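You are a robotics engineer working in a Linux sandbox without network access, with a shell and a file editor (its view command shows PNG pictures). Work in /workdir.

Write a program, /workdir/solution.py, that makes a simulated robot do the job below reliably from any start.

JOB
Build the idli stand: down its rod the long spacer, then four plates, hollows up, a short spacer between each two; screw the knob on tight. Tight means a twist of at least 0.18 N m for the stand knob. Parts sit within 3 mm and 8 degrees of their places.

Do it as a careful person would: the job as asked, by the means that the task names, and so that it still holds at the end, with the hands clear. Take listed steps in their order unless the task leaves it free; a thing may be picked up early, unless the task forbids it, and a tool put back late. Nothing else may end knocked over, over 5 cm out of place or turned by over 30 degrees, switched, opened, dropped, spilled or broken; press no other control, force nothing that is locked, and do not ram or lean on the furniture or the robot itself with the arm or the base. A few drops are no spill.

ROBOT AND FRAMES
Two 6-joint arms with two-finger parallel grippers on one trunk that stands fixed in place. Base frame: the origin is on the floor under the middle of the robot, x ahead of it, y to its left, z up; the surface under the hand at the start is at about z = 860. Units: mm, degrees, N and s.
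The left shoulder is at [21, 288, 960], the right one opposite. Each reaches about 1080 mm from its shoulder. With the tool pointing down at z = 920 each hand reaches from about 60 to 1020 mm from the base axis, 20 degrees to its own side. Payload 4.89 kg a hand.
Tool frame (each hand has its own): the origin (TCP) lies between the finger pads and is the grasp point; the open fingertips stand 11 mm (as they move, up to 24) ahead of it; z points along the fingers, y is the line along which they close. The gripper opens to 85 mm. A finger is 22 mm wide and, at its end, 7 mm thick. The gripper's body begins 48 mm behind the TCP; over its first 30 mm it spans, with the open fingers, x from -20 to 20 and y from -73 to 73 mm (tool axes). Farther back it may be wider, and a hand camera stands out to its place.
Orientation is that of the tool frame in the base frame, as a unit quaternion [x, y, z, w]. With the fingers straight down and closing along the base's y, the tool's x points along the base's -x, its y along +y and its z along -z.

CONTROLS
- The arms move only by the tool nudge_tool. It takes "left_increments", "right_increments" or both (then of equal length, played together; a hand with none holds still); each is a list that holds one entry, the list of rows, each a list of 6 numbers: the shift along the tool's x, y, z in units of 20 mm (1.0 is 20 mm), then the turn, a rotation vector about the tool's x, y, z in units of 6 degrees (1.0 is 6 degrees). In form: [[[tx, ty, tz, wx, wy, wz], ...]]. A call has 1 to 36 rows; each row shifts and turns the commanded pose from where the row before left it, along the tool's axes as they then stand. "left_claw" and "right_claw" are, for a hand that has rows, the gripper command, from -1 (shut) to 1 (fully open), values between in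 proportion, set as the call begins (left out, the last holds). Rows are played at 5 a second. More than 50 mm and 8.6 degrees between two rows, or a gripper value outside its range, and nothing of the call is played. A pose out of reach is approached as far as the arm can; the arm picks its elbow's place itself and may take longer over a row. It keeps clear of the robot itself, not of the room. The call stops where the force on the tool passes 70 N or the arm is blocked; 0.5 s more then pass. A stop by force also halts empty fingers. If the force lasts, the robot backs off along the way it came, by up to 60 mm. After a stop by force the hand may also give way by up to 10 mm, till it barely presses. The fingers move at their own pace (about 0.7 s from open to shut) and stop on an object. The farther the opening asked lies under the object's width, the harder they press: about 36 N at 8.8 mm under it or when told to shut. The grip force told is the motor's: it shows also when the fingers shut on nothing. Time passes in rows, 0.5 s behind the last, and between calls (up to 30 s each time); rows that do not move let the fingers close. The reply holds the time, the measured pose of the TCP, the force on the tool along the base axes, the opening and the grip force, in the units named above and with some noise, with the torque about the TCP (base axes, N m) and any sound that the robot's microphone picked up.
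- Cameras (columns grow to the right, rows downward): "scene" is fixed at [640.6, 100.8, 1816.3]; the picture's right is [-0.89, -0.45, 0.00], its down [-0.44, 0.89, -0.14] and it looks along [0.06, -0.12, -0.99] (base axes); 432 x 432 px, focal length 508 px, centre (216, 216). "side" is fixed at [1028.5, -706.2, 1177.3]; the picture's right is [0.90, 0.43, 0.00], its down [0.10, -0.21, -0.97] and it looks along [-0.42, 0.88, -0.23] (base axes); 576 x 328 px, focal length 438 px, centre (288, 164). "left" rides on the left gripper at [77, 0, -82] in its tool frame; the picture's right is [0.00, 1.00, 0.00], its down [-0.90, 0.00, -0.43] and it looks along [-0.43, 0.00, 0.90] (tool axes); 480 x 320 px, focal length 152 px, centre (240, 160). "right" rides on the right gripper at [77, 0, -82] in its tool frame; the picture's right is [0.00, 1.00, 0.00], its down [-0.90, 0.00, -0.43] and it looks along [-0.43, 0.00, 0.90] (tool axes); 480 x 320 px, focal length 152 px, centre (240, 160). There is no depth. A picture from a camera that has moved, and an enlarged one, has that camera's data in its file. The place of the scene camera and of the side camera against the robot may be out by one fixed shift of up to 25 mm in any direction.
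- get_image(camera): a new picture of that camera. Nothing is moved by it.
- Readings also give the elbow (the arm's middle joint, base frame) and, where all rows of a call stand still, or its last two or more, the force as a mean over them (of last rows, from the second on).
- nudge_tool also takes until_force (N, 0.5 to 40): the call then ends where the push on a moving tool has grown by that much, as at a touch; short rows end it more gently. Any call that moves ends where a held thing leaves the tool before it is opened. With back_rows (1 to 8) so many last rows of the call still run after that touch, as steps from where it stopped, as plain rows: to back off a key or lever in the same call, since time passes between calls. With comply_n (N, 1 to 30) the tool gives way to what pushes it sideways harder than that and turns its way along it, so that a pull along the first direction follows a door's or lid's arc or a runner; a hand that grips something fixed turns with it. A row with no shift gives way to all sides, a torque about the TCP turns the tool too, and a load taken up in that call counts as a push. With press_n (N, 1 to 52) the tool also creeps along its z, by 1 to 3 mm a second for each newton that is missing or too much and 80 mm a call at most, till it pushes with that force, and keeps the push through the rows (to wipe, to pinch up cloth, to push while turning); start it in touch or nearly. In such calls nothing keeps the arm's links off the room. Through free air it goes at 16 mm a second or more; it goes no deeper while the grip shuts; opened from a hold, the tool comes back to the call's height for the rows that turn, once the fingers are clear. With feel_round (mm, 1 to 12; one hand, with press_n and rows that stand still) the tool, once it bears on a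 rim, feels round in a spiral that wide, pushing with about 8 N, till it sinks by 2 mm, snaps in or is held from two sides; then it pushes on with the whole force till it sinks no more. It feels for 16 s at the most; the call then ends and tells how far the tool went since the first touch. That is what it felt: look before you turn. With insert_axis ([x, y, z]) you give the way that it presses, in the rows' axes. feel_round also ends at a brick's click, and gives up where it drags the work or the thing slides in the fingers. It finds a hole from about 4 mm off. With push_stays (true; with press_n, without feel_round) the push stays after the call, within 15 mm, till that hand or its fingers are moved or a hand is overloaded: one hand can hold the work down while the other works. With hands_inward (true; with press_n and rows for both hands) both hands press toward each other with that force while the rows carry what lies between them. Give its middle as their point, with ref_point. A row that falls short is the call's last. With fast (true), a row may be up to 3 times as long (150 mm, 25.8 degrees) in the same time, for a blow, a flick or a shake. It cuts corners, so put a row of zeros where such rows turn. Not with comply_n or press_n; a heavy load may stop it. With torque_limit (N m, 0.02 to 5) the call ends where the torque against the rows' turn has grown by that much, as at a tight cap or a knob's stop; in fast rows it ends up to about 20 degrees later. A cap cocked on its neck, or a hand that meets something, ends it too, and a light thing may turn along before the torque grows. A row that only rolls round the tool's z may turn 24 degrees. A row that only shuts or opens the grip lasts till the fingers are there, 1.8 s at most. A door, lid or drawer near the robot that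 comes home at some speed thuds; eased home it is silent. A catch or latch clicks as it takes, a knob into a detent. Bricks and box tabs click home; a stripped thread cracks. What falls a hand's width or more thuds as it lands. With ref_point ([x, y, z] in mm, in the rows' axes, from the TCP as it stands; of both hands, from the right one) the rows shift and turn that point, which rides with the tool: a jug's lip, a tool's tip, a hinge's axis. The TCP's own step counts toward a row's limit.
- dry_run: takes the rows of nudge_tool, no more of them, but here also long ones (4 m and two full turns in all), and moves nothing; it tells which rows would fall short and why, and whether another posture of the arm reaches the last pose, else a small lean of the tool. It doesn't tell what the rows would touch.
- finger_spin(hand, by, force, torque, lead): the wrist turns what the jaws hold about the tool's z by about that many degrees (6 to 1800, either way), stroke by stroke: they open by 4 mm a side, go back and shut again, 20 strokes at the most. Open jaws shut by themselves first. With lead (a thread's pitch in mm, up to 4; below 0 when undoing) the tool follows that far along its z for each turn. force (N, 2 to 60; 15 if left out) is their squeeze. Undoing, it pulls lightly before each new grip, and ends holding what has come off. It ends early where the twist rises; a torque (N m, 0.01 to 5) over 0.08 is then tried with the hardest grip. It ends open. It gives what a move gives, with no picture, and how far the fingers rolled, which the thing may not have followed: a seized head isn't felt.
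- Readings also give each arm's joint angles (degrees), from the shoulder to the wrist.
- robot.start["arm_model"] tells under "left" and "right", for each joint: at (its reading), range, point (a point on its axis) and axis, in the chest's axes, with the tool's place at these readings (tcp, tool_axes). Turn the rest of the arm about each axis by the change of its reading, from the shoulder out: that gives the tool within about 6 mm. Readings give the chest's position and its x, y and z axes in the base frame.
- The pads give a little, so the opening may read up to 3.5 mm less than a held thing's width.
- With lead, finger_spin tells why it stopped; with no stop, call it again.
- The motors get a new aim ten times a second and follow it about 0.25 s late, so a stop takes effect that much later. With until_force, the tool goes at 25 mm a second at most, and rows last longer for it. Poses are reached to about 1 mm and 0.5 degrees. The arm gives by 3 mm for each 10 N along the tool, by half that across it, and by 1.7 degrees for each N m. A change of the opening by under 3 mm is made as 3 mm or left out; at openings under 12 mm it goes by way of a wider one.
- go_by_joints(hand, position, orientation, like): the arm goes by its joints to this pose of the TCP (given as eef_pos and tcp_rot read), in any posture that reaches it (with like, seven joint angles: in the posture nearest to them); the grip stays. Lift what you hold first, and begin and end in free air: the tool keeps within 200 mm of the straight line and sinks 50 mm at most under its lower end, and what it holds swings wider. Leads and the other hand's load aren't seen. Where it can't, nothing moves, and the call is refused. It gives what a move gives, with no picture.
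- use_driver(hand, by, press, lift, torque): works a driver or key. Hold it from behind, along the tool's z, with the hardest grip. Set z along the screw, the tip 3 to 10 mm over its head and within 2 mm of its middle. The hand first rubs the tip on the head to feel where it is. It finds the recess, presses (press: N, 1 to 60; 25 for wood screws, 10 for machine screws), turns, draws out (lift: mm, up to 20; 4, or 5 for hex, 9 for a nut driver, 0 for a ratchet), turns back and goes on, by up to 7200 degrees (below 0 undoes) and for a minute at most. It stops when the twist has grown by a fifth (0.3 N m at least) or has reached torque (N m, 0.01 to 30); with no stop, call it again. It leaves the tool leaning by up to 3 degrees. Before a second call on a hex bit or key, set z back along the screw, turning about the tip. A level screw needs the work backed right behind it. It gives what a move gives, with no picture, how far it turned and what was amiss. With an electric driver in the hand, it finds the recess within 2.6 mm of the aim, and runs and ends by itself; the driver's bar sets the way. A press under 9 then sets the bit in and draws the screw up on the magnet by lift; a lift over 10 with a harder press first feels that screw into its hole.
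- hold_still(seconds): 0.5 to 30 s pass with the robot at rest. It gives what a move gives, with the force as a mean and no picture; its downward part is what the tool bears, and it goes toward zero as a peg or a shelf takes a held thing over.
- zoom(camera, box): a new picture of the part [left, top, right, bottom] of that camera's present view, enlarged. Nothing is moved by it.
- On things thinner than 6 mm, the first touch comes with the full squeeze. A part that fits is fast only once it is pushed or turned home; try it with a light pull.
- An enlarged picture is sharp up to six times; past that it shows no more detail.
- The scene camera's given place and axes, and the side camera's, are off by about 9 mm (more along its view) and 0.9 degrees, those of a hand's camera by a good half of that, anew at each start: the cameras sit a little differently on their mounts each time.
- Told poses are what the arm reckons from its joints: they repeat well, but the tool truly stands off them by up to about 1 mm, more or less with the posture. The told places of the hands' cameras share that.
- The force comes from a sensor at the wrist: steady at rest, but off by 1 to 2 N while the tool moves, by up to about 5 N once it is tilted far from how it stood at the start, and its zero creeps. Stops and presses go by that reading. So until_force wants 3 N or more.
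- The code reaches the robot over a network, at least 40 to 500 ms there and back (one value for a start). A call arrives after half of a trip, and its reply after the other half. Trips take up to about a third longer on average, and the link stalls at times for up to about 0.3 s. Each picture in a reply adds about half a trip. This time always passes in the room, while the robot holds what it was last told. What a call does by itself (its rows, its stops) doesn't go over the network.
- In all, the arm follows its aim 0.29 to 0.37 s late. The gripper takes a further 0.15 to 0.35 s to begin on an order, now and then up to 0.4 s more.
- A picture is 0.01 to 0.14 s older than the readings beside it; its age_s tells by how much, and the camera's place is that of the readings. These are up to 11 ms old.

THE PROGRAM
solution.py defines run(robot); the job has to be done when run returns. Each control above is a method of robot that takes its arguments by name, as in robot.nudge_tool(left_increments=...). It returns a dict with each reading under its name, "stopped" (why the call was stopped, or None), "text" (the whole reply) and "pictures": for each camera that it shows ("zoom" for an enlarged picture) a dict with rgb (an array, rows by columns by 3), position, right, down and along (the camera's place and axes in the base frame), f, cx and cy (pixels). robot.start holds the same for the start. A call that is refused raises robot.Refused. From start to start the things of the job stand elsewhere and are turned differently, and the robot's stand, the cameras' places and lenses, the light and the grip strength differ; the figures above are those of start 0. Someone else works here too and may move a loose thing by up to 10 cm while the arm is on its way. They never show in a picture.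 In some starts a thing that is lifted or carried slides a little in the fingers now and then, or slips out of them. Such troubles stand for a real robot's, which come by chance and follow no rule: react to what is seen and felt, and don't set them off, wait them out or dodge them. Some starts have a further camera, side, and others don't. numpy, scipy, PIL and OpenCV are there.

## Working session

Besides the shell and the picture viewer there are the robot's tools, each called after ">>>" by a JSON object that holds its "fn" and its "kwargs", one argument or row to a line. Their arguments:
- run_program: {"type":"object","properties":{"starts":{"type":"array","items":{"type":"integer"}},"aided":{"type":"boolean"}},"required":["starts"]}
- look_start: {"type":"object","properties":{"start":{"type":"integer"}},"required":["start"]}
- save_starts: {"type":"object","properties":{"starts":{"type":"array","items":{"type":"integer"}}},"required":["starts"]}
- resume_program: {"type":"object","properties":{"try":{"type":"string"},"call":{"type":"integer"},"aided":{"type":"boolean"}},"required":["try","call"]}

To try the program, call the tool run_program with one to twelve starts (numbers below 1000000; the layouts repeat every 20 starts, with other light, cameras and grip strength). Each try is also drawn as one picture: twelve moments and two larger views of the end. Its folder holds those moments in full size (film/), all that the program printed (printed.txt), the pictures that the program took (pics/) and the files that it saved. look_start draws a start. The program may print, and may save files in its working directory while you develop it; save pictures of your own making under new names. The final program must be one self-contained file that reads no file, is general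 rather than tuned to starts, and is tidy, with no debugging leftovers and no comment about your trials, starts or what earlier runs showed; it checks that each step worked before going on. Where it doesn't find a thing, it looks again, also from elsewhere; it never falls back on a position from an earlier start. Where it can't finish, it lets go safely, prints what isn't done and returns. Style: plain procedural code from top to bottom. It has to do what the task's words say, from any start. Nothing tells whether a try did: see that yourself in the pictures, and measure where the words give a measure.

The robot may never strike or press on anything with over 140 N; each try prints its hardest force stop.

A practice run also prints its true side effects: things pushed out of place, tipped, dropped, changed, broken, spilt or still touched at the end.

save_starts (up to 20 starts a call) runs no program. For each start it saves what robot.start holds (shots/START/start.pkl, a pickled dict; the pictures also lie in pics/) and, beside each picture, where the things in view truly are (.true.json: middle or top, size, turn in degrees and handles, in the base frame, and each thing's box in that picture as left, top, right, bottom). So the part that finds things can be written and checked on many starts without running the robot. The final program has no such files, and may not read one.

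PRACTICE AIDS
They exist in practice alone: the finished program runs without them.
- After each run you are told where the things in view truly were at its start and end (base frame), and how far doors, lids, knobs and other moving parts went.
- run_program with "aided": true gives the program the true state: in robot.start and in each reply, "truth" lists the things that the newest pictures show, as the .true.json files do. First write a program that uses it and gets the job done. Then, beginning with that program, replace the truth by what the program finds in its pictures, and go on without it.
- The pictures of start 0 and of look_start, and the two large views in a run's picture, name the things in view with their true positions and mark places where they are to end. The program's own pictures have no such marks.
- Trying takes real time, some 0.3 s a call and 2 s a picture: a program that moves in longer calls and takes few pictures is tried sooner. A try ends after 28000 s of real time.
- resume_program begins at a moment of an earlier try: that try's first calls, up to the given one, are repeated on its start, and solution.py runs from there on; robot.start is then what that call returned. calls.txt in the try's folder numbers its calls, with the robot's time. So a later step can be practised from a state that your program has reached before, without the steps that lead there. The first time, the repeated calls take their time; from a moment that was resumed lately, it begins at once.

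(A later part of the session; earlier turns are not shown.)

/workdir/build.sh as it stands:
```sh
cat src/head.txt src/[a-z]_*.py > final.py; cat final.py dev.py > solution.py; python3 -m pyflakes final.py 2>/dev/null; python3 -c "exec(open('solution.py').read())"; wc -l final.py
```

```bash
cd /workdir && sh build.sh && sed -n 1,420p final.py
```

```text
1243 final.py
"""Builds the idli stand: long spacer, four plates with short spacers between them, and the knob screwed on tight.

The hand cameras are calibrated on the counter's speckles and survey it. Each part is found by fitting its edges,
set upright if it isn't, taken, checked in the hand, and lowered down the rod by touch. A part that has moved or
slipped is looked for again.
"""
from functools import lru_cache
from itertools import product
from types import SimpleNamespace

import cv2
import numpy as np
from scipy import ndimage
from scipy.optimize import least_squares
from scipy.spatial.transform import Rotation

# Lengths are in mm, angles in degrees, forces in N.
UP = np.array([0.0, 0.0, 1.0])
COUNTER = 860.0  # rough height of the counter; the cameras measure it
BOARD = 8.0  # thickness of the parts board
FOOT, ROD = 12.0, 153.0  # heights of the foot's top and of the rod's tip over the stand's underside
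TRAVEL = 225.0  # height of the TCP over the counter at which a hand clears the rod
CARRY = 15.0  # step per row with a part in the hand
TIGHT = 0.3  # N m: the 0.18 asked, up to 0.05 for the friction that the hand's press adds, and a margin

ORDER = ["long spacer"] + ["plate", "short spacer"] * 3 + ["plate", "knob"]
SMALL = ("long spacer", "short spacer", "knob")
# half: half the height; radius: the largest; width: where it is gripped; mouth: the bore's lower end, from the middle;
# shape: what the camera sees of it close by; grip, tilt: the lowest finger corner, from the middle, and the tool's tilt
SIZES = {
    "long spacer": SimpleNamespace(half=13, radius=8, width=16, mouth=-13, shape="long spacer", grip=0, tilt=50),
    "short spacer": SimpleNamespace(half=7, radius=8, width=16, mouth=-7, shape="short spacer", grip=-5.5, tilt=45),
    "plate": SimpleNamespace(half=12, radius=69, width=18, mouth=-4, shape="hub", grip=1, tilt=45),
    "knob": SimpleNamespace(half=14, radius=14.5, width=29, mouth=-14, shape="knob"),
}


class GiveUp(Exception):
    """A step can't be finished."""


# ---------------------------------------------------------------- arms
# A pose is [x, y, z, heading, tilt]: the fingers lean by tilt from straight down toward heading.
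# With a positive tilt the hand camera rides on top. Headings aren't wrapped: they stand for the wrist's winding.

def direction(heading, tilt=90.0):
    """Unit vector that leans by tilt from straight up toward heading."""
    heading, tilt = np.radians([heading, tilt])
    return np.array([np.sin(tilt) * np.cos(heading), np.sin(tilt) * np.sin(heading), np.cos(tilt)])


def tool_axes(heading, tilt):
    return np.column_stack([direction(heading, 90 - tilt), direction(heading - 90), direction(heading, 180 - tilt)])


def pose_with(point, at, heading, tilt):
    """The pose that brings a point of the tool frame to a place."""
    return np.r_[at - tool_axes(heading, tilt) @ point, heading, tilt]


def shifted(pose, shift):
    return pose + np.r_[shift, 0, 0]


def make_arm(robot, name):
    start = robot.start
    side = -1 if name == "left" else 1
    arm = SimpleNamespace(robot=robot, name=name, side=side, reply=start, lens=np.zeros(6), counter=None, load=None)
    arm.base = np.array(start["chest position"]) + start["arm_model"][name]["point"][0]
    place, arm.axes = measured(arm)
    heading = np.degrees(np.arctan2(arm.axes[1, 0], arm.axes[0, 0]))
    arm.pose = np.r_[place, side * (side * heading % 360), 0.0]
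    arm.rest = np.r_[arm.base + [340, -30 * side, 240], 90.0 * side, 0.0]
    camera = start["pictures"][name]
    arm.mount = dict(camera, position=arm.axes.T @ (camera["position"] - place),
                     **{key: arm.axes.T @ camera[key] for key in ("right", "down", "along")})
    return arm


def reading(arm, key):
    return np.array(arm.reply[f"{arm.name}_{key}"], float)


def measured(arm):
    return reading(arm, "eef_pos"), Rotation.from_quat(reading(arm, "tcp_rot")).as_matrix()


def arm_balls(arm, pose):
    """Balls (x, y, z, radius) that enclose the wrist and the forearm at a pose; None where the joints don't reach it."""
    axes = tool_axes(*pose[3:])
    wrist = pose[:3] - 242 * axes[:, 2]
    away = wrist - arm.base
    if np.hypot(*away[:2]) < 220:
        return None
    swing = np.degrees(np.arctan2(away[1], away[0]) - arm.side * np.arcsin(134 / np.hypot(*away[:2])))
    outward = direction(swing - 90 * arm.side)
    link = -arm.side * np.cross(axes[:, 2], outward)
    link /= np.linalg.norm(link)
    roll = arm.side * np.degrees(np.arctan2(np.cross(-link, axes[:, 0]) @ axes[:, 2], -link @ axes[:, 0]))
    wound = 180 - arm.side * (pose[3] - swing)
    end = wrist - 100 * link + 134 * outward
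    span = np.linalg.norm(end - arm.base)
    if not 220 < span < 806 or abs(roll) > 165 or abs(roll - wound) > 90 or abs(axes[:, 2] @ outward) > 0.9:
        return None
    back = (arm.base - end) / span
    cosine = (span ** 2 + 392 ** 2 - 425 ** 2) / (2 * span * 392)
    to_elbow = cosine * back + np.sqrt(1 - cosine ** 2) * arm.side * np.cross(back, outward)
    middles = [wrist - 50 * link, end - 134 * outward, end - 67 * outward]
    return np.c_[middles + [end + step * to_elbow for step in (0, 70, 140, 210, 280)], [52, 55, 62, 75, 65, 60, 60, 60]]


def reaches(arm, pose):
    return arm_balls(arm, pose) is not None


def between(start, end, step=40.0, turn=8.0):
    """Evenly spaced poses that lead from one pose to another."""
    gap = end - start
    count = int(np.ceil(max(np.linalg.norm(gap[:3]) / step, np.hypot(*gap[3:]) / turn, 1)))
    return start + np.outer(np.arange(1, count + 1) / count, gap)


def play(arm, rows, **options):
    arm.reply = arm.robot.nudge_tool(**{f"{arm.name}_increments": [np.asarray(rows, float).tolist()]}, **options)
    return arm.reply["stopped"]


def move(arm, goal, step=40.0, **options):
    """Goes straight to a pose. Returns why the arm stopped early, or None."""
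    poses = between(arm.pose, goal, step)
    for first in range(0, len(poses), 35):
        start, rows = arm.pose, []
        for pose in poses[first:first + 35]:
            twist = Rotation.from_matrix(arm.axes.T @ tool_axes(*pose[3:])).as_rotvec(degrees=True)
            twist *= 8.5 / max(np.linalg.norm(twist), 8.5)
            rows.append(np.r_[arm.axes.T @ (pose - arm.pose)[:3] / 20, twist / 6])
            arm.pose, arm.axes = pose, arm.axes @ Rotation.from_rotvec(twist, degrees=True).as_matrix()
        stopped = play(arm, rows + [np.zeros(6)], **options)
        place, axes = measured(arm)
        way = arm.pose - start
        if stopped:
            swing = Rotation.from_matrix(tool_axes(*start[3:]).T @ axes).magnitude()
            if np.linalg.norm(way[:3]) > np.hypot(*way[3:]):
                share = (place - start[:3]) @ way[:3] / (way[:3] @ way[:3])
            else:
                share = np.degrees(swing) / max(np.hypot(*way[3:]), 1)
            arm.pose = start + np.clip(share, 0, 1) * way
            arm.axes = tool_axes(*arm.pose[3:])
        # Each pose is reached with some scatter, so the commanded pose is followed through a filter.
        error = place - arm.pose[:3]
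        twist = Rotation.from_matrix(arm.axes.T @ axes).as_rotvec()
        arm.pose = shifted(arm.pose, error * (1.0 if np.linalg.norm(error) > 2 else 0.2))
        arm.axes = arm.axes @ Rotation.from_rotvec(twist * (1.0 if np.linalg.norm(twist) > 0.03 else 0.2)).as_matrix()
        if stopped:
            return stopped
    return None


def set_jaws(arm, opening):
    """Opens or shuts the fingers and returns the opening that they reach."""
    play(arm, np.zeros((6, 6)), **{f"{arm.name}_claw": opening / 42.5 - 1})
    return float(reading(arm, "opening"))


def overhead(job, pose):
    """A pose, raised to travel height if it is lower."""
    return np.r_[pose[:2], max(pose[2], job.counter + TRAVEL), pose[3:]]


def fly(job, arm, goal, step=40.0):
    """Takes a hand up, over everything and down to a pose."""
    start, end = overhead(job, arm.pose), overhead(job, goal)
    route = [start, end, goal]
    if not all(reaches(arm, pose) for pose in between(start, end)):
        route[1:1] = [np.r_[arm.rest[:3], pose[3], 0] for pose in (start, end)]
    for pose in route:
        if np.abs(pose - arm.pose).max() > 1.5 and move(arm, pose, step):
            return


def travel(job, arm, goal, step=40.0):
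    """Flies a hand to a pose, with the other arm out of the way."""
    for other in job.arms:
        if other is not arm and np.linalg.norm((other.pose - other.rest)[:3]) > 30:
            fly(job, other, other.rest)
    fly(job, arm, goal, step)


# ---------------------------------------------------------------- pictures

def with_lens(picture, lens):
    """A picture's camera data, put right by a small shift (mm) and turn (degrees) in its own axes."""
    axes = Rotation.from_matrix(np.column_stack([picture[key] for key in ("right", "down", "along")]))
    right, down, along = (axes * Rotation.from_rotvec(lens[3:6], degrees=True)).as_matrix().T
    return dict(picture, position=picture["position"] + axes.apply(lens[:3]), right=right, down=down, along=along)


def project(picture, points):
    offset = points - picture["position"]
    scale = picture["f"] / np.maximum(offset @ picture["along"], 1)
    return np.stack([picture["cx"] + scale * (offset @ picture["right"]),
                     picture["cy"] + scale * (offset @ picture["down"])], -1)


def on_level(picture, pixels, z):
    """Where the rays through some pixels meet a level plane."""
    slopes = (pixels - [picture["cx"], picture["cy"]]) / picture["f"]
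    rays = picture["along"] + slopes @ np.array([picture["right"], picture["down"]])
    return picture["position"] + rays * (z - picture["position"][2]) / rays[..., 2:]


def sample(image, pixels):
    """An image's values at rows and columns of pixel places; zero outside of it."""
    return cv2.remap(image, (pixels - 0.5).astype(np.float32), None, cv2.INTER_LINEAR)


def take(arm, box=None):
    """A picture of a hand's camera, whole or enlarged, placed by the hand's own reading."""
    if box is None:
        picture = arm.robot.get_image(camera=arm.name)["pictures"][arm.name]
    else:
        picture = arm.robot.zoom(camera=arm.name, box=[int(edge) for edge in box])["pictures"]["zoom"]
    offset = sum(picture[key] * (arm.mount[key] @ arm.mount["position"]) for key in ("right", "down", "along"))
    return with_lens(dict(picture, position=reading(arm, "eef_pos") + offset), arm.lens)


def close_up(arm, point, height):
    """An enlarged picture that spans at least so many mm around a point."""
    place, axes = measured(arm)
    camera = with_lens(arm.mount, arm.lens)
    point = axes.T @ (point - place)
    size = np.array(camera["rgb"].shape[1::-1])
    share = height * camera["f"] / ((point - camera["position"]) @ camera["along"]) / size[1]
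    half = size * np.clip(share, 1 / 6, 2 / 3) / 2
    middle = np.clip(project(camera, point), half, size - half)
    return take(arm, np.r_[middle - half, middle + half])


def viewing_pose(job, arm, target, heading, tilt):
    """The pose at travel height whose camera sees a target clear of the fingers."""
    forward = tool_axes(heading, tilt)[:, 2]
    pose = pose_with(arm.mount["position"], target, heading, tilt)
    return shifted(pose, forward * (job.counter + TRAVEL - pose[2]) / forward[2])


def overlook(job, arm, target, heading, tilt):
    """A whole picture of a target's surroundings, from as near to the viewing pose as the arm gets."""
    handy = np.r_[arm.base[0] + 450, arm.base[1], job.counter + TRAVEL, 90 * arm.side, 0]
    poses = between(viewing_pose(job, arm, target, heading, tilt), handy, 10, 3)
    travel(job, arm, next(pose for pose in poses if reaches(arm, pose)))
    return take(arm)


def look_round(job, target, height):
    """Close-ups of a target from three directions that the stand leaves open."""
    options = []
    for arm in job.arms:
        for heading, tilt in product(arm.side * np.arange(40, 360, 20), (35, 20, 0, -20, -35)):
            pose = viewing_pose(job, arm, target, heading, tilt)
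            sight = -tool_axes(heading, tilt)[:, 2]
            ray = target + np.outer(np.arange(0, 200, 10), sight)
            hidden = job.rod is not None and stacked(job) and np.any(
                (apart(ray, job.rod) < 76) & (ray[:, 2] > job.rod[2] - ROD + 36) & (ray[:, 2] < top_deck(job)[2] + 5))
            if reaches(arm, pose) and not hidden:
                options.append((arm, pose, sight))
    nearest = min(job.arms, key=lambda arm: np.linalg.norm(target - arm.base))
    chosen = []

    def worth(option):
        arm, pose, sight = option
        novelty = min([np.linalg.norm(sight - other[2]) for other in chosen] + [0.6])
        return novelty + 0.2 * (arm is nearest) + pose[4] / 300 - abs(pose[3] - 60 * arm.side) / 1500

    for _ in range(min(3, len(options))):
        chosen.append(max(options, key=worth))
    pictures = []
    for arm, pose, _ in sorted(chosen, key=lambda option: (option[0].side, abs(option[1][3] - option[0].pose[3]))):
        travel(job, arm, pose)
        pictures.append(close_up(arm, target, height))
    return pictures


# ---------------------------------------------------------------- the counter

def blur(image, sigma):
    return cv2.GaussianBlur(image, (0, 0), sigma)


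def log_colours(picture):
    return np.log(picture["rgb"].astype(np.float32) + 8)


def blueness(picture):
    """Close to 1 where a picture shows the blue board, else close to 0."""
    colours = blur(log_colours(picture), 0.6)
    return np.clip((colours[..., 2] - colours[..., 0] - 0.25) / 0.2, 0, 1)


def level_grid(job, step, z):
    x, y = np.meshgrid(np.arange(-560, 280, step), np.arange(-540, 540, step))
    return np.stack([job.middle[0] + x, job.middle[1] + y, np.full(x.shape, z)], -1)


def grain(picture, grid):
    """The fine pattern that a picture shows on a level grid; zero on the board and out of view."""
    pixels = project(picture, grid)
    step = grid[0, 1, 0] - grid[0, 0, 0]
    seen = (sample(1 - blueness(picture), pixels) > 0.9) & ((pixels[..., 1] - picture["cy"]) / picture["f"] < 0.75)
    grey = sample(log_colours(picture).mean(2), pixels) * seen
    fine, coarse = (blur(grey, mm / step) / (blur(np.float32(seen), mm / step) + 1e-6) for mm in (1.3, 5))
    return (fine - coarse) * seen


def tie_points(job, pictures, reach):
    """Pixels of the same speckles of the counter in each two pictures."""
    grid = level_grid(job, 1.5, job.counter)
    grains = [grain(picture, grid) for picture in pictures]
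    half, wide = 11, 11 + reach
    ties = []
    for i, j in zip(*np.triu_indices(len(pictures), 1)):
        pairs = []
        for row in range(wide, grid.shape[0] - wide, 20):
            for column in range(wide, grid.shape[1] - wide, 20):
                patch = grains[i][row - half:row + half + 1, column - half:column + half + 1]
                field = grains[j][row - wide:row + wide + 1, column - wide:column + wide + 1]
                if not (patch.all() and field.all()):
                    continue
                fit = cv2.matchTemplate(field, patch, cv2.TM_CCOEFF_NORMED)
                v, u = np.unravel_index(fit.argmax(), fit.shape)
                if fit[v, u] > 0.8 and 0 < min(u, v) and max(u, v) < 2 * reach:
                    shift = [at - reach + (c - a) / (4 * b - 2 * a - 2 * c + 1e-9)
                             for at, (a, b, c) in ((u, fit[v, u - 1:u + 2]), (v, fit[v - 1:v + 2, u]))]
                    pairs.append([grid[row, column], grid[row, column] + 1.5 * np.r_[shift, 0]])
        if len(pairs) > 4:
            here, there = np.swapaxes(pairs, 0, 1)
            ties.append((i, j, project(pictures[i], here), project(pictures[j], there)))
    return ties


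def calibrate(job, arm, pictures):
    """Finds how a hand's camera sits on its mount, and the counter's height, from the counter's speckles."""
    def misfit(guess):
        placed = [with_lens(picture, guess) for picture in pictures]
        return np.concatenate([(on_level(placed[i], here, guess[6]) - on_level(placed[j], there, guess[6])).ravel()
                               for i, j, here, there in ties])

    guess = np.r_[np.zeros(6), job.counter]
    for reach, loss in ((12, "soft_l1"), (3, "cauchy")):
        ties = tie_points(job, [with_lens(picture, guess) for picture in pictures], reach)
        if len(ties) < 3:
            raise GiveUp(f"the {arm.name} camera could not be calibrated")
        guess = least_squares(misfit, guess, loss=loss, f_scale=0.3).x
    arm.lens, arm.counter = guess[:6], guess[6]


def mark_bare(job, pictures):
    """Notes in each picture where it shows bare board, or bare counter: speckles that two more pictures share."""
    grid = level_grid(job, 2.0, job.counter)
    grains = [grain(picture, grid) for picture in pictures]
    powers = [blur(pattern ** 2, 2.2) for pattern in grains]
    for picture, pattern, power in zip(pictures, grains, powers):
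        likeness = np.sort([2 * blur(pattern * other, 2.2) / (power + strength + 2e-4)
                            for other, strength in zip(grains, powers) if other is not pattern], 0)[-2]
        rows, columns = np.indices(picture["rgb"].shape[:2]) + 0.5
        places = on_level(picture, np.dstack([columns, rows]), job.counter)
        counter = sample(np.clip((likeness - 0.6) / 0.25, 0, 1), (places - grid[0, 0])[..., :2] / 2 + 0.5)
        bare = np.maximum(counter, blueness(picture))
        picture["bare"] = np.dstack([bare, np.maximum(bare, rows < picture["cy"] + 0.05 * picture["f"])])


def see_through(pictures, points):
    """How many pictures see bare surface behind some points, and how many have them in view."""
    return np.moveaxis(sum(sample(picture["bare"], project(picture, points)) for picture in pictures), -1, 0)


def trace_board(job, pictures):
    """Finds the blue board's outline in some pictures. Returns whether it is there."""
    grid = level_grid(job, 2.0, job.counter + BOARD)
    votes = sum(sample(blueness(picture), project(picture, grid)) for picture in pictures)
    blue = ndimage.binary_opening(votes > max(0.7, 0.2 * len(pictures)), iterations=2)
    patches = ndimage.label(ndimage.binary_dilation(blue, iterations=20))[0] * blue  # the plates cut the blue apart
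    areas = np.bincount(patches.ravel(), minlength=2)[1:] * 4
    if areas.max() < 30000:
        return False
    outline = cv2.minAreaRect(np.float32(grid[patches == areas.argmax() + 1][:, :2]))
    job.board = SimpleNamespace(middle=np.array(outline[0]), half=np.array(outline[1]) / 2,
                                axes=np.array([direction(outline[2])[:2], direction(outline[2] + 90)[:2]]))
    return True


def off_board(job, points):
    """How far points lie outside the board's outline; below zero inside."""
    return (np.abs((points[..., :2] - job.board.middle) @ job.board.axes.T) - job.board.half).max(-1)


def floor_at(job, points, margin=0.0):
    return job.counter + BOARD * (off_board(job, points) < margin)


def find_board(job):
    for x, y in ((700, 100), (700, 400), (450, 200), (900, 200)):
        pictures = [overlook(job, arm, np.array([x, -y * arm.side, job.counter]), 60 * arm.side, 30) for arm in job.arms]
        job.middle = np.array([x + 150.0, 0.0])
        if trace_board(job, pictures):
            job.middle = job.board.middle
            return
    raise GiveUp("the parts board was not found")


def round_patches(job, pictures, heights, inner, outer):
    """Places where something hides the surface out to the inner radius and not from the outer one on, clearest first."""
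    radii = 2 * np.hypot(*np.mgrid[-45:46, -45:46])
    core, rim = np.float32(radii <= inner), np.float32((radii >= outer) & (radii <= outer + 7))
    scores = []
    for height in heights:
        grid = level_grid(job, 2.0, height)
        bare, seen = see_through(pictures, grid)
        scores.append(cv2.filter2D((seen - bare) / (seen + 0.3), -1, core / core.sum() - rim / rim.sum()))
    score = blur(np.max(scores, 0), 1.5)
    peaks = (score == ndimage.maximum_filter(score, int(outer))) & (score > 0.25) & (grid[..., 0] > job.front - 5)
```

```bash
cd /workdir && sed -n 420,850p final.py
```

```text
    peaks = (score == ndimage.maximum_filter(score, int(outer))) & (score > 0.25) & (grid[..., 0] > job.front - 5)
    return grid[peaks][np.argsort(-score[peaks])]


def trace_front(job, pictures):
    """Finds the counter's front edge."""
    grid = level_grid(job, 5.0, job.counter)
    bare_share = (see_through(pictures, grid)[0] > 2).mean(0)
    job.front = grid[0, np.argmax(bare_share > 0.2), 0]


def map_clutter(job, pictures):
    """Columns (x, y, radius, bottom, top) that enclose all that isn't a known part, as far as the pictures bound it."""
    cells = level_grid(job, 12.0, job.counter)
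    blocked = cells[..., 0] > job.front + 40
    for middle, radius in [(part.middle, reach_of(part)) for part in job.parts] + [(job.rod, 69)]:
        blocked &= np.hypot(*(cells - middle).T[:2]).T > radius + 12
    tops = cells[..., 2].copy()
    for height in range(12, 220, 10):
        blocked &= see_through(pictures, cells + height * UP)[0] < 1.2
        tops[blocked] = job.counter + height + 5
    job.clutter = np.dstack([cells[..., :2], np.full(tops.shape, 10.0), cells[..., 2], tops])[tops > job.counter]


# ---------------------------------------------------------------- round parts in pictures
# A part is given by its profile: (radius, height) corners, with the height counted from the part's middle.
# Each corner but the first and the last is a circular edge; upright walls show as outlines.

def spacer_profile(half):
    return ((3.4, 0), (3.4, 1.2 - half), (4.6, -half), (7.9, -half), (7.9, half), (4.6, half), (3.4, half - 1.2), (3.4, 0))


PROFILES = {
    "long spacer": spacer_profile(13),
    "short spacer": spacer_profile(7),
    "knob": ((0, -4), (3.1, -12.8), (4.4, -14), (8.9, -14), (8.9, -4), (14.1, -1), (14.1, 11), (0, 14)),
    "plate": ((66, -12), (69.3, 3), (65, -0.5), (8.9, -0.5), (8.9, 12), (4.3, 12), (3.4, 11), (3.4, -12)),
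    "hub": ((8.9, 3), (8.9, 12), (4.3, 12), (3.4, 11), (3.4, 3)),
    "rod": ((2.9, -9), (2.9, -0.8), (2.1, 0), (0, 0)),
}


@lru_cache(maxsize=None)
def edges_seen(kind, slant):
    """Points on the edges that show from so many degrees off a part's axis, and the step along the edge at each."""
    profile = np.array(PROFILES[kind], float)
    points, steps = [], []
    for radius, height in profile[1:-1]:
        count = int(np.clip(3 * radius, 16, 48))
        turn = np.arange(count) * 2 * np.pi / count
        points.append(np.c_[radius * np.cos(turn), radius * np.sin(turn), np.full(count, height)])
        steps.append(np.c_[-np.sin(turn), np.cos(turn), np.zeros(count)] * 2 * np.pi * radius / count)
    for (radius, low), (next_radius, high) in zip(profile, profile[1:]):
        if radius == next_radius and high > low + 3:
            wall = np.array([[0, side * radius, height] for side in (-1, 1) for height in np.arange(low + 1, high, 2)])
            points.append(wall)
            steps.append(np.tile(2 * UP, (len(wall), 1)))
    points, steps = np.vstack(points), np.vstack(steps)
    solid = cv2.fillPoly(np.zeros((400, 800), np.uint8), [np.int32(10 * (profile + [2, 20]))], 1)
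    rays = points[:, None] + np.outer([0.7, 1.5, 3, 5, 8, 12, 18], direction(0, slant))
    section = np.stack([np.hypot(rays[..., 0], rays[..., 1]), rays[..., 2]], -1)
    hidden = sample(cv2.erode(solid, np.ones((5, 5))), 10 * (section + [2, 20])).any(1)
    return points[~hidden], steps[~hidden]


def edge_field(picture, spread):
    """Sharp edges of a picture, whatever their contrast, as doubled directions, spread over so many pixels."""
    fields = picture.setdefault("fields", {})
    if not fields:
        colours = blur(log_colours(picture), 0.8)
        across, down = cv2.Sobel(colours, -1, 1, 0) / 8, cv2.Sobel(colours, -1, 0, 1) / 8
        doubled = np.dstack([(across ** 2 - down ** 2).mean(2), (2 * across * down).mean(2)])
        fields[0] = doubled / (blur(np.linalg.norm(doubled, axis=2), 2.5) + 2e-4)[..., None]
    spread = round(spread * 2) / 2
    if spread not in fields:
        fields[spread] = blur(fields[0], spread) * np.hypot(1, spread)
    return fields[spread]


def match(pictures, kind, middles, axis, spread):
    """How well a part's edges, with a tolerance of spread mm, are borne out at each of some places, and their length."""
    total, length = np.zeros(len(middles)), 0.0
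    centre = middles.mean(0)
    for picture in pictures:
        eye = (picture["position"] - centre) / np.linalg.norm(picture["position"] - centre)
        sideways = np.cross(axis, eye + 1e-6)
        sideways /= np.linalg.norm(sideways)
        axes = np.array([np.cross(sideways, axis), sideways, axis])
        points, steps = (part @ axes for part in edges_seen(kind, 3 * round(np.degrees(np.arccos(axis @ eye)) / 3)))
        camera = np.array([picture[key] for key in ("right", "down", "along")])
        scale = picture["f"] / np.maximum((centre - picture["position"]) @ camera[2], 50)
        run = (project(picture, centre + points + steps / 2) - project(picture, centre + points - steps / 2)) / scale
        run = run[:, 0] + 1j * run[:, 1]
        normals = -run ** 2 / (np.abs(run) + 1e-9)
        weights = np.float32([normals.real, normals.imag]).T.ravel()
        field = edge_field(picture, spread * scale)
        origins, points = np.float32((middles - picture["position"]) @ camera.T), np.float32(points @ camera.T)
        for first in range(0, len(middles), 4000):
            x, y, z = (origins[first:first + 4000, i, None] + points[:, i] for i in range(3))
            z = picture["f"] / np.maximum(z, 1)
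            found = cv2.remap(field, x * z + (picture["cx"] - 0.5), y * z + (picture["cy"] - 0.5), cv2.INTER_LINEAR)
            total[first:first + 4000] += found.reshape(len(x), -1) @ weights
        length += np.abs(run).sum()
    return total / length, length / len(pictures)


def lattice(reach, step):
    """Shifts on a lattice that reaches so far along x, y and z."""
    lines = [np.arange(-(span // step), span // step + 1) * step for span in reach]
    return np.stack(np.meshgrid(*lines, indexing="ij"), -1).reshape(-1, 3)


def refine(pictures, kind, middle, axis, free=(1, 1, 1), may_tilt=False):
    """Settles a part on the edges near a first guess; free tells along which of x, y and z it may shift."""
    for step in (1.2, 0.6, 0.3, 0.15):
        for _ in range(4):
            axes = [axis]
            if may_tilt:
                nudges = np.linalg.svd(axis[None])[2][1:] * step / (60 if kind == "plate" else 12)
                axes += [(axis + nudge) / np.linalg.norm(axis + nudge) for nudge in (*nudges, *-nudges)]
            middles = middle + lattice(free, 1) * step
            fits, lengths = zip(*(match(pictures, kind, middles, tried, 0.8 * step) for tried in axes))
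            turn, shift = np.unravel_index(np.argmax(fits), (len(axes), len(middles)))
            middle, axis = middles[shift], axes[turn]
            if turn == 0 and shift == len(middles) // 2:
                break
    return SimpleNamespace(kind=kind, middle=middle, axis=axis, fit=fits[turn][shift], length=lengths[turn])


def fit_near(pictures, kind, middle, reach, axis=UP, may_tilt=False):
    """The best place for a part of known attitude within some reach of a first guess."""
    middles = middle + lattice(reach, 1.0)
    best = middles[match(pictures, kind, middles, axis, 0.6)[0].argmax()]
    return refine(pictures, kind, best, axis, np.sign(reach), may_tilt)


def attitudes(kind):
    """Directions, about 15 degrees apart, in which a part's axis may point."""
    tilts = range(0, 181 if kind == "knob" else 91, 15)
    return [direction(heading, tilt) for tilt in tilts
            for heading in np.linspace(0, 360, max(1, round(24 * np.sin(np.radians(tilt)))), endpoint=False)]


def depth_under(kind, axis):
    """How far a part reaches down from its middle."""
    radii, heights = np.transpose(PROFILES[kind])
    return np.max(radii * np.hypot(*axis[:2]) - heights * axis[2])


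def fit_loose(pictures, kind, spots):
    """The best place and attitude for a small part that rests on one of some spots."""
    guesses = []
    for axis in attitudes(kind):
        middles = spots + depth_under(kind, axis) * UP
        fits, length = match(pictures, kind, middles, axis, 1.2)
        guesses.append((fits.max() * np.sqrt(length), middles[fits.argmax()], axis))
    guesses.sort(key=lambda guess: -guess[0])
    parts = [refine(pictures, kind, middle, axis, may_tilt=True) for _, middle, axis in guesses[:5]]
    return max(parts, key=lambda part: part.fit * np.sqrt(part.length))


# ---------------------------------------------------------------- finding the parts

def lean_of(part):
    """Degrees by which a part is off standing upright."""
    return np.degrees(np.arccos(np.clip(part.axis[2], -1, 1)))


def reach_of(part):
    """The radius of a part's footprint."""
    size = SIZES[part.kind]
    return size.radius if lean_of(part) < 8 else np.hypot(size.radius, size.half)


def apart(first, second):
    return np.hypot(*(first - second)[..., :2].T)


def stacked(job):
    return job.done.count("plate")


def top_deck(job):
    """The middle of the top plate's deck, or of the bare foot's top."""
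    return job.rod + (FOOT - ROD + 30 * stacked(job)) * UP


def seat_of(job, kind):
    """Where the middle of the next part belongs."""
    height = sum(SIZES[below].half - SIZES[below].mouth for below in job.done)
    return job.rod + (FOOT - ROD + height - SIZES[kind].mouth) * UP


def missing(job, *kinds):
    found = job.done + [part.kind for part in job.parts]
    return any(found.count(kind) < ORDER.count(kind) for kind in kinds)


def enlist(job, part):
    """Adds a part that was seen to the loose parts, if it is a new one. Returns whether it is."""
    if part.fit < 0.7 or not missing(job, part.kind) or apart(part.middle, job.rod) < 12:
        return False
    if any(apart(part.middle, other.middle) < 12 for other in job.parts):
        return False
    if "spacer" in part.kind and part.axis[2] < 0:
        part.axis = -part.axis
    resting = floor_at(job, part.middle) + SIZES[part.kind].half
    part.fallen = lean_of(part) > 5 or abs(part.middle[2] - resting) > 3
    if not part.fallen:
        part.middle, part.axis = np.r_[part.middle[:2], resting], UP
    job.parts.append(part)
    return True


def find_small(job, pictures, spots):
    """Adds the small part that fits some pictures best on one of some spots. Returns whether a new one lies there."""
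    for part in job.parts:
        spots = spots[apart(spots, part.middle) > 14]
    if not (pictures and len(spots)):
        return False
    parts = [fit_loose(pictures, kind, spots) for kind in SMALL]
    return enlist(job, max(parts, key=lambda part: part.fit * np.sqrt(part.length)))


def inspect(job, spot, kind=None, reach=12):
    """Takes a close look at a spot where a plate, or else any small part, may lie. Returns whether a new part does."""
    if kind == "plate":
        middle = np.r_[spot[:2], floor_at(job, spot, 30) + 12]
        pictures = look_round(job, middle, 170)
        return bool(pictures) and enlist(job, fit_near(pictures, kind, middle, (14, 14, 5), may_tilt=True))
    spot = np.r_[spot[:2], floor_at(job, spot)]
    spots = spot + lattice((reach, reach, 8 * (abs(off_board(job, spot)) < reach + 13)), 2.0)
    return find_small(job, look_round(job, spot + 12 * UP, 100), spots[apart(spots, job.rod) > 50])


def inspect_dish(job, middle):
    """Looks for a small part that has fallen into a plate or onto the foot, given the middle of its deck."""
    spots = middle + lattice((60, 60, 12), 2.0)
    spots = spots[(np.abs(apart(spots, middle) - 38) < 22) & (spots[:, 2] < middle[2] + 3)]
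    find_small(job, look_round(job, middle + 8 * UP, 170), spots)


def survey(job, shift):
    """Pictures of the whole counter from both hands, with their bare surfaces marked."""
    pictures = []
    for arm in job.arms:
        own = []
        for x, y, heading, tilt in ((-280, 330, 110, 0), (-120, 200, 150, 0), (-30, 160, 100, 10), (-110, 60, 70, 40),
                                    (30, 120, 50, 25), (-170, 150, 45, 5), (-150, 330, 70, 15)):
            target = np.r_[job.middle + shift + [x, -y * arm.side], job.counter]
            own.append(overlook(job, arm, target, heading * arm.side, tilt))
        if arm.counter is None:
            calibrate(job, arm, own)
            own = [with_lens(picture, arm.lens) for picture in own]
        pictures += own
    job.counter = np.mean([arm.counter for arm in job.arms])
    mark_bare(job, pictures)
    trace_board(job, pictures)
    trace_front(job, pictures)
    return pictures


def find_stand(job, pictures, former):
    """Finds the rod's tip, where it was before, or by way of the foot or the top plate. Returns whether it did."""
    foot = round_patches(job, pictures, [job.counter + BOARD + 8], 45, 51)
    stack = round_patches(job, pictures, [job.counter + BOARD + FOOT + 33 + 30 * max(stacked(job) - 1, 0)], 66, 72)
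    for spot in [*former, *foot[:0 if stacked(job) else 4], *stack[:4]]:
        guess = np.r_[spot[:2], floor_at(job, spot, 20) + ROD]
        close = look_round(job, guess, 50)
        tip = fit_near(close, "rod", guess, (12, 12, 0)) if close else None
        if tip is not None and tip.fit > 0.5:
            job.rod = tip.middle
            return True
    return False


def find_parts(job, pictures, empty):
    """Looks closely at whatever may be one of the missing parts, but for the spots that are known to be empty."""
    board = job.counter + BOARD
    for spot in round_patches(job, pictures, [board + 15], 66, 72)[:8]:
        plates = [part.middle for part in job.parts if part.kind == "plate"]
        if missing(job, "plate") and min(apart(spot, middle) for middle in plates + [job.rod]) > 90:
            inspect(job, spot, "plate")
    limit = len(empty) + 6
    for spot in round_patches(job, pictures, [board + 4, board + 14, board + 26], 6, 18):
        known = [(job.rod, 48)] + [(part.middle, reach_of(part)) for part in job.parts] + [(seen, 8) for seen in empty]
        new = all(apart(spot, middle) > radius for middle, radius in known)
        if new and len(empty) < limit and missing(job, *SMALL) and not inspect(job, spot):
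            empty.append(spot)
    for deck in [top_deck(job)] + [part.middle for part in job.parts if part.kind == "plate"]:
        if missing(job, *SMALL):
            inspect_dish(job, deck)
    for heading in range(0, 360, 45):
        if missing(job, *SMALL):
            inspect(job, job.rod + 66 * direction(heading), reach=26)


def take_stock(job):
    """Finds the stand, the loose parts and the clutter anew, from further places while something is missing."""
    former_rod, former_parts = [] if job.rod is None else [job.rod], job.parts
    job.rod, job.parts, empty = None, [], []
    for shift in ((0, 0), (-90, -120), (-90, 120)):
        pictures = survey(job, np.array(shift))
        if job.rod is None and not find_stand(job, pictures, former_rod):
            continue
        while former_parts:
            part = former_parts.pop()
            inspect(job, part.middle, part.kind)
        find_parts(job, pictures, empty)
        map_clutter(job, pictures)
        if not missing(job, *SIZES):
            break
    if job.rod is None:
        raise GiveUp("the stand was not found")


def next_part(job, kind):
    """The loose part of a kind to take next: one that has fallen, or else the nearest to the stand."""
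    if not any(part.kind == kind for part in job.parts):
        take_stock(job)
    parts = [part for part in job.parts if part.kind == kind]
    if not parts:
        raise GiveUp(f"no {kind} was found")
    return min(parts, key=lambda part: (not part.fallen, apart(part.middle, job.rod)))


# ---------------------------------------------------------------- planning grips
# A grip names the arm, its pose and its way in, the part's width between the fingers and the gap with which they
# go round it. Grips are scored; after one has failed, job.doubt blurs the scores, so that others get their turn.

CORNER = np.array([-11.0, 0.0, 24.3])  # the fingers' lowest corner in the tool frame, at a positive tilt
KNOB_HOLD = np.array([0.0, 0.0, 20.7])  # the knob's middle in the tool frame while it is screwed on
KNOB_GAP = 42.0  # opening with which the fingers pass round the knob on the rod
HOLLOW = 34.0  # radius of the sphere that a plate's hollow is cut from


@lru_cache(maxsize=None)
def hand_balls(opening):
    """Balls (x, y, z, radius) in the tool frame that enclose the hand; those of radius 2 are the fingertips."""
    half = opening / 2
    balls = [(0, 0, z, 40) for z in (-115, -145, -175, -205)] + [(0, 0, -242, 52), (84, 0, -96, 22), (58, 0, -115, 12)]
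    for x, y in product((-1, 1), repeat=2):
        balls += [(9 * x, y * (half + 5), 22.3, 2), (3 * x, y * (half + 5), 22.3, 2), (9 * x, y * (half + 2), 22.3, 2),
                  (6 * x, y * (half + 3.5), 13, 4.5), (6 * x, y * (half + 5), 1, 7), (10 * x, y * (half + 10), -18, 10),
                  (8 * x, y * (half + 22), -35, 12), (-45, 8 * y, -100 + 9 * x, 14), (0, y * (39 + 17 * x), -66, 20)]
    return np.array(balls, float)


def surroundings(job, near, without=None, stand=True):
    """What stands around a place, as columns (x, y, radius, bottom, top), and the hollow that a part lies in."""
    base = job.rod[2] - ROD
    columns, hollow = [], None
    dishes = [(part.middle, 0, part is without) for part in job.parts if part.kind == "plate"]
    if stand:
        for radius, top in ((3, job.rod[2]), (9, seat_of(job, "knob")[2] - 14), (48, base + FOOT - 3)):
            columns.append((*job.rod[:2], radius, 0, top))
        dishes += [(top_deck(job), base + 36, False)] * (stacked(job) > 0)
    for middle, bottom, in_hand in dishes:
        columns += [(*(middle + 66 * direction(heading))[:2], 4, bottom + 4, middle[2] + 3) for heading in range(0, 360, 6)]
        columns += [(*middle[:2], 66, bottom, middle[2] - 0.5)] * (not in_hand)
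        if without is not None and not in_hand and apart(without.middle, middle) < 55:
            underside = without.middle[2] - depth_under(without.kind, without.axis)
            if -16 < underside - middle[2] < -4:
                hollow = np.r_[without.middle[:2], middle[2] - 12 + HOLLOW]
    for part in job.parts:
        if part is not without:
            radius = 9 if part.kind == "plate" else reach_of(part)
            columns.append((*part.middle[:2], radius, 0, part.middle[2] + depth_under(part.kind, -part.axis)))
    # Where the pictures leave the clutter's height open, its upper part is only to be avoided if possible.
    capped = np.minimum(job.clutter, [np.inf] * 4 + [job.counter + 50])
    firm, doubtful = np.vstack([np.reshape(columns, (-1, 5)), capped]), job.clutter[job.clutter[:, 4] > capped[:, 4]]
    return SimpleNamespace(firm=firm[apart(firm[:, :3], near) < 350], doubtful=doubtful, hollow=hollow)


def gaps_to(columns, balls, overhangs):
    """The gap between each ball and each column; unless overhangs count, the columns reach down to the counter."""
    sideways = np.hypot(balls[:, :1] - columns[:, 0], balls[:, 1:2] - columns[:, 1]) - columns[:, 2]
    upward = np.maximum(balls[:, 2:3] - columns[:, 4], (columns[:, 3] - balls[:, 2:3]) * overhangs)
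    return np.hypot(np.maximum(sideways, 0), np.maximum(upward, 0)) - balls[:, 3:]


def way_in(job, pose):
    """From a low pose to where the hand hovers before it: straight up, or along the fingers out from under the stack."""
    if stacked(job) and apart(pose[:3], job.rod) < 125 and pose[2] < job.rod[2] - ROD + 40:
        return -55 * tool_axes(*pose[3:])[:, 2]
    return 35 * UP


def room(job, arm, pose, gap, around):
    """A score for the room that the hand has at a pose and on its way in; None where it can't take the pose."""
    way = way_in(job, pose)
    wrist = arm_balls(arm, pose)
    if wrist is None or not reaches(arm, overhead(job, shifted(pose, way))):
        return None
    tips, rest = 8.0, 20.0
    for share in (0, 1) if way[0] == 0 else (0, 0.25, 0.5, 0.75, 1):
        balls = hand_balls(gap + 12 * (share == 1))
        middles = np.vstack([pose[:3] + balls[:, :3] @ tool_axes(*pose[3:]).T, wrist[:, :3]]) + share * way
        balls = np.c_[middles, np.r_[balls[:, 3], wrist[:, 3]]]
        if np.any(middles[:, 2] - floor_at(job, middles, balls[:, 3]) < balls[:, 3] * 1.2 - 1):
            return None
        gaps = gaps_to(around.firm, balls, share < 1)
        if around.hollow is not None:
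            inside = HOLLOW - np.linalg.norm(middles - around.hollow, axis=1) - balls[:, 3]
            gaps = np.where(around.firm[:, 2] == 66, np.maximum(gaps, inside[:, None]), gaps)
        gaps = gaps.min(1, initial=20.0)
        tips, rest = min(tips, gaps[balls[:, 3] < 5].min()), min(rest, gaps[balls[:, 3] > 5].min())
        if tips < 0 or rest < 1:
            return None
    return tips + 0.6 * rest + 0.4 * gaps_to(around.doubtful, balls - np.r_[way, 0], False).min(initial=10.0)


def ranked(job, arm, poses, width, around):
    """The grips at those of some poses that leave the hand room, the roomiest and easiest first."""
    grips = []
    for pose in poses:
        for margin in (13, 6):
            score = room(job, arm, pose, round(width) + margin, around)
            if score is not None:
                score += margin - abs(pose[3] - 65 * arm.side) / 25 + job.doubt * job.chance.normal()
                grips.append(SimpleNamespace(arm=arm, pose=pose, way=way_in(job, pose), width=width,
                                             gap=width + margin, score=score))
                break
    return sorted(grips, key=lambda grip: -grip.score)


def passable(job, arm, start, end):
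    return all(reaches(arm, pose) for pose in between(overhead(job, start), overhead(job, end)))


def sighting_pose(job, kind, pose):
```

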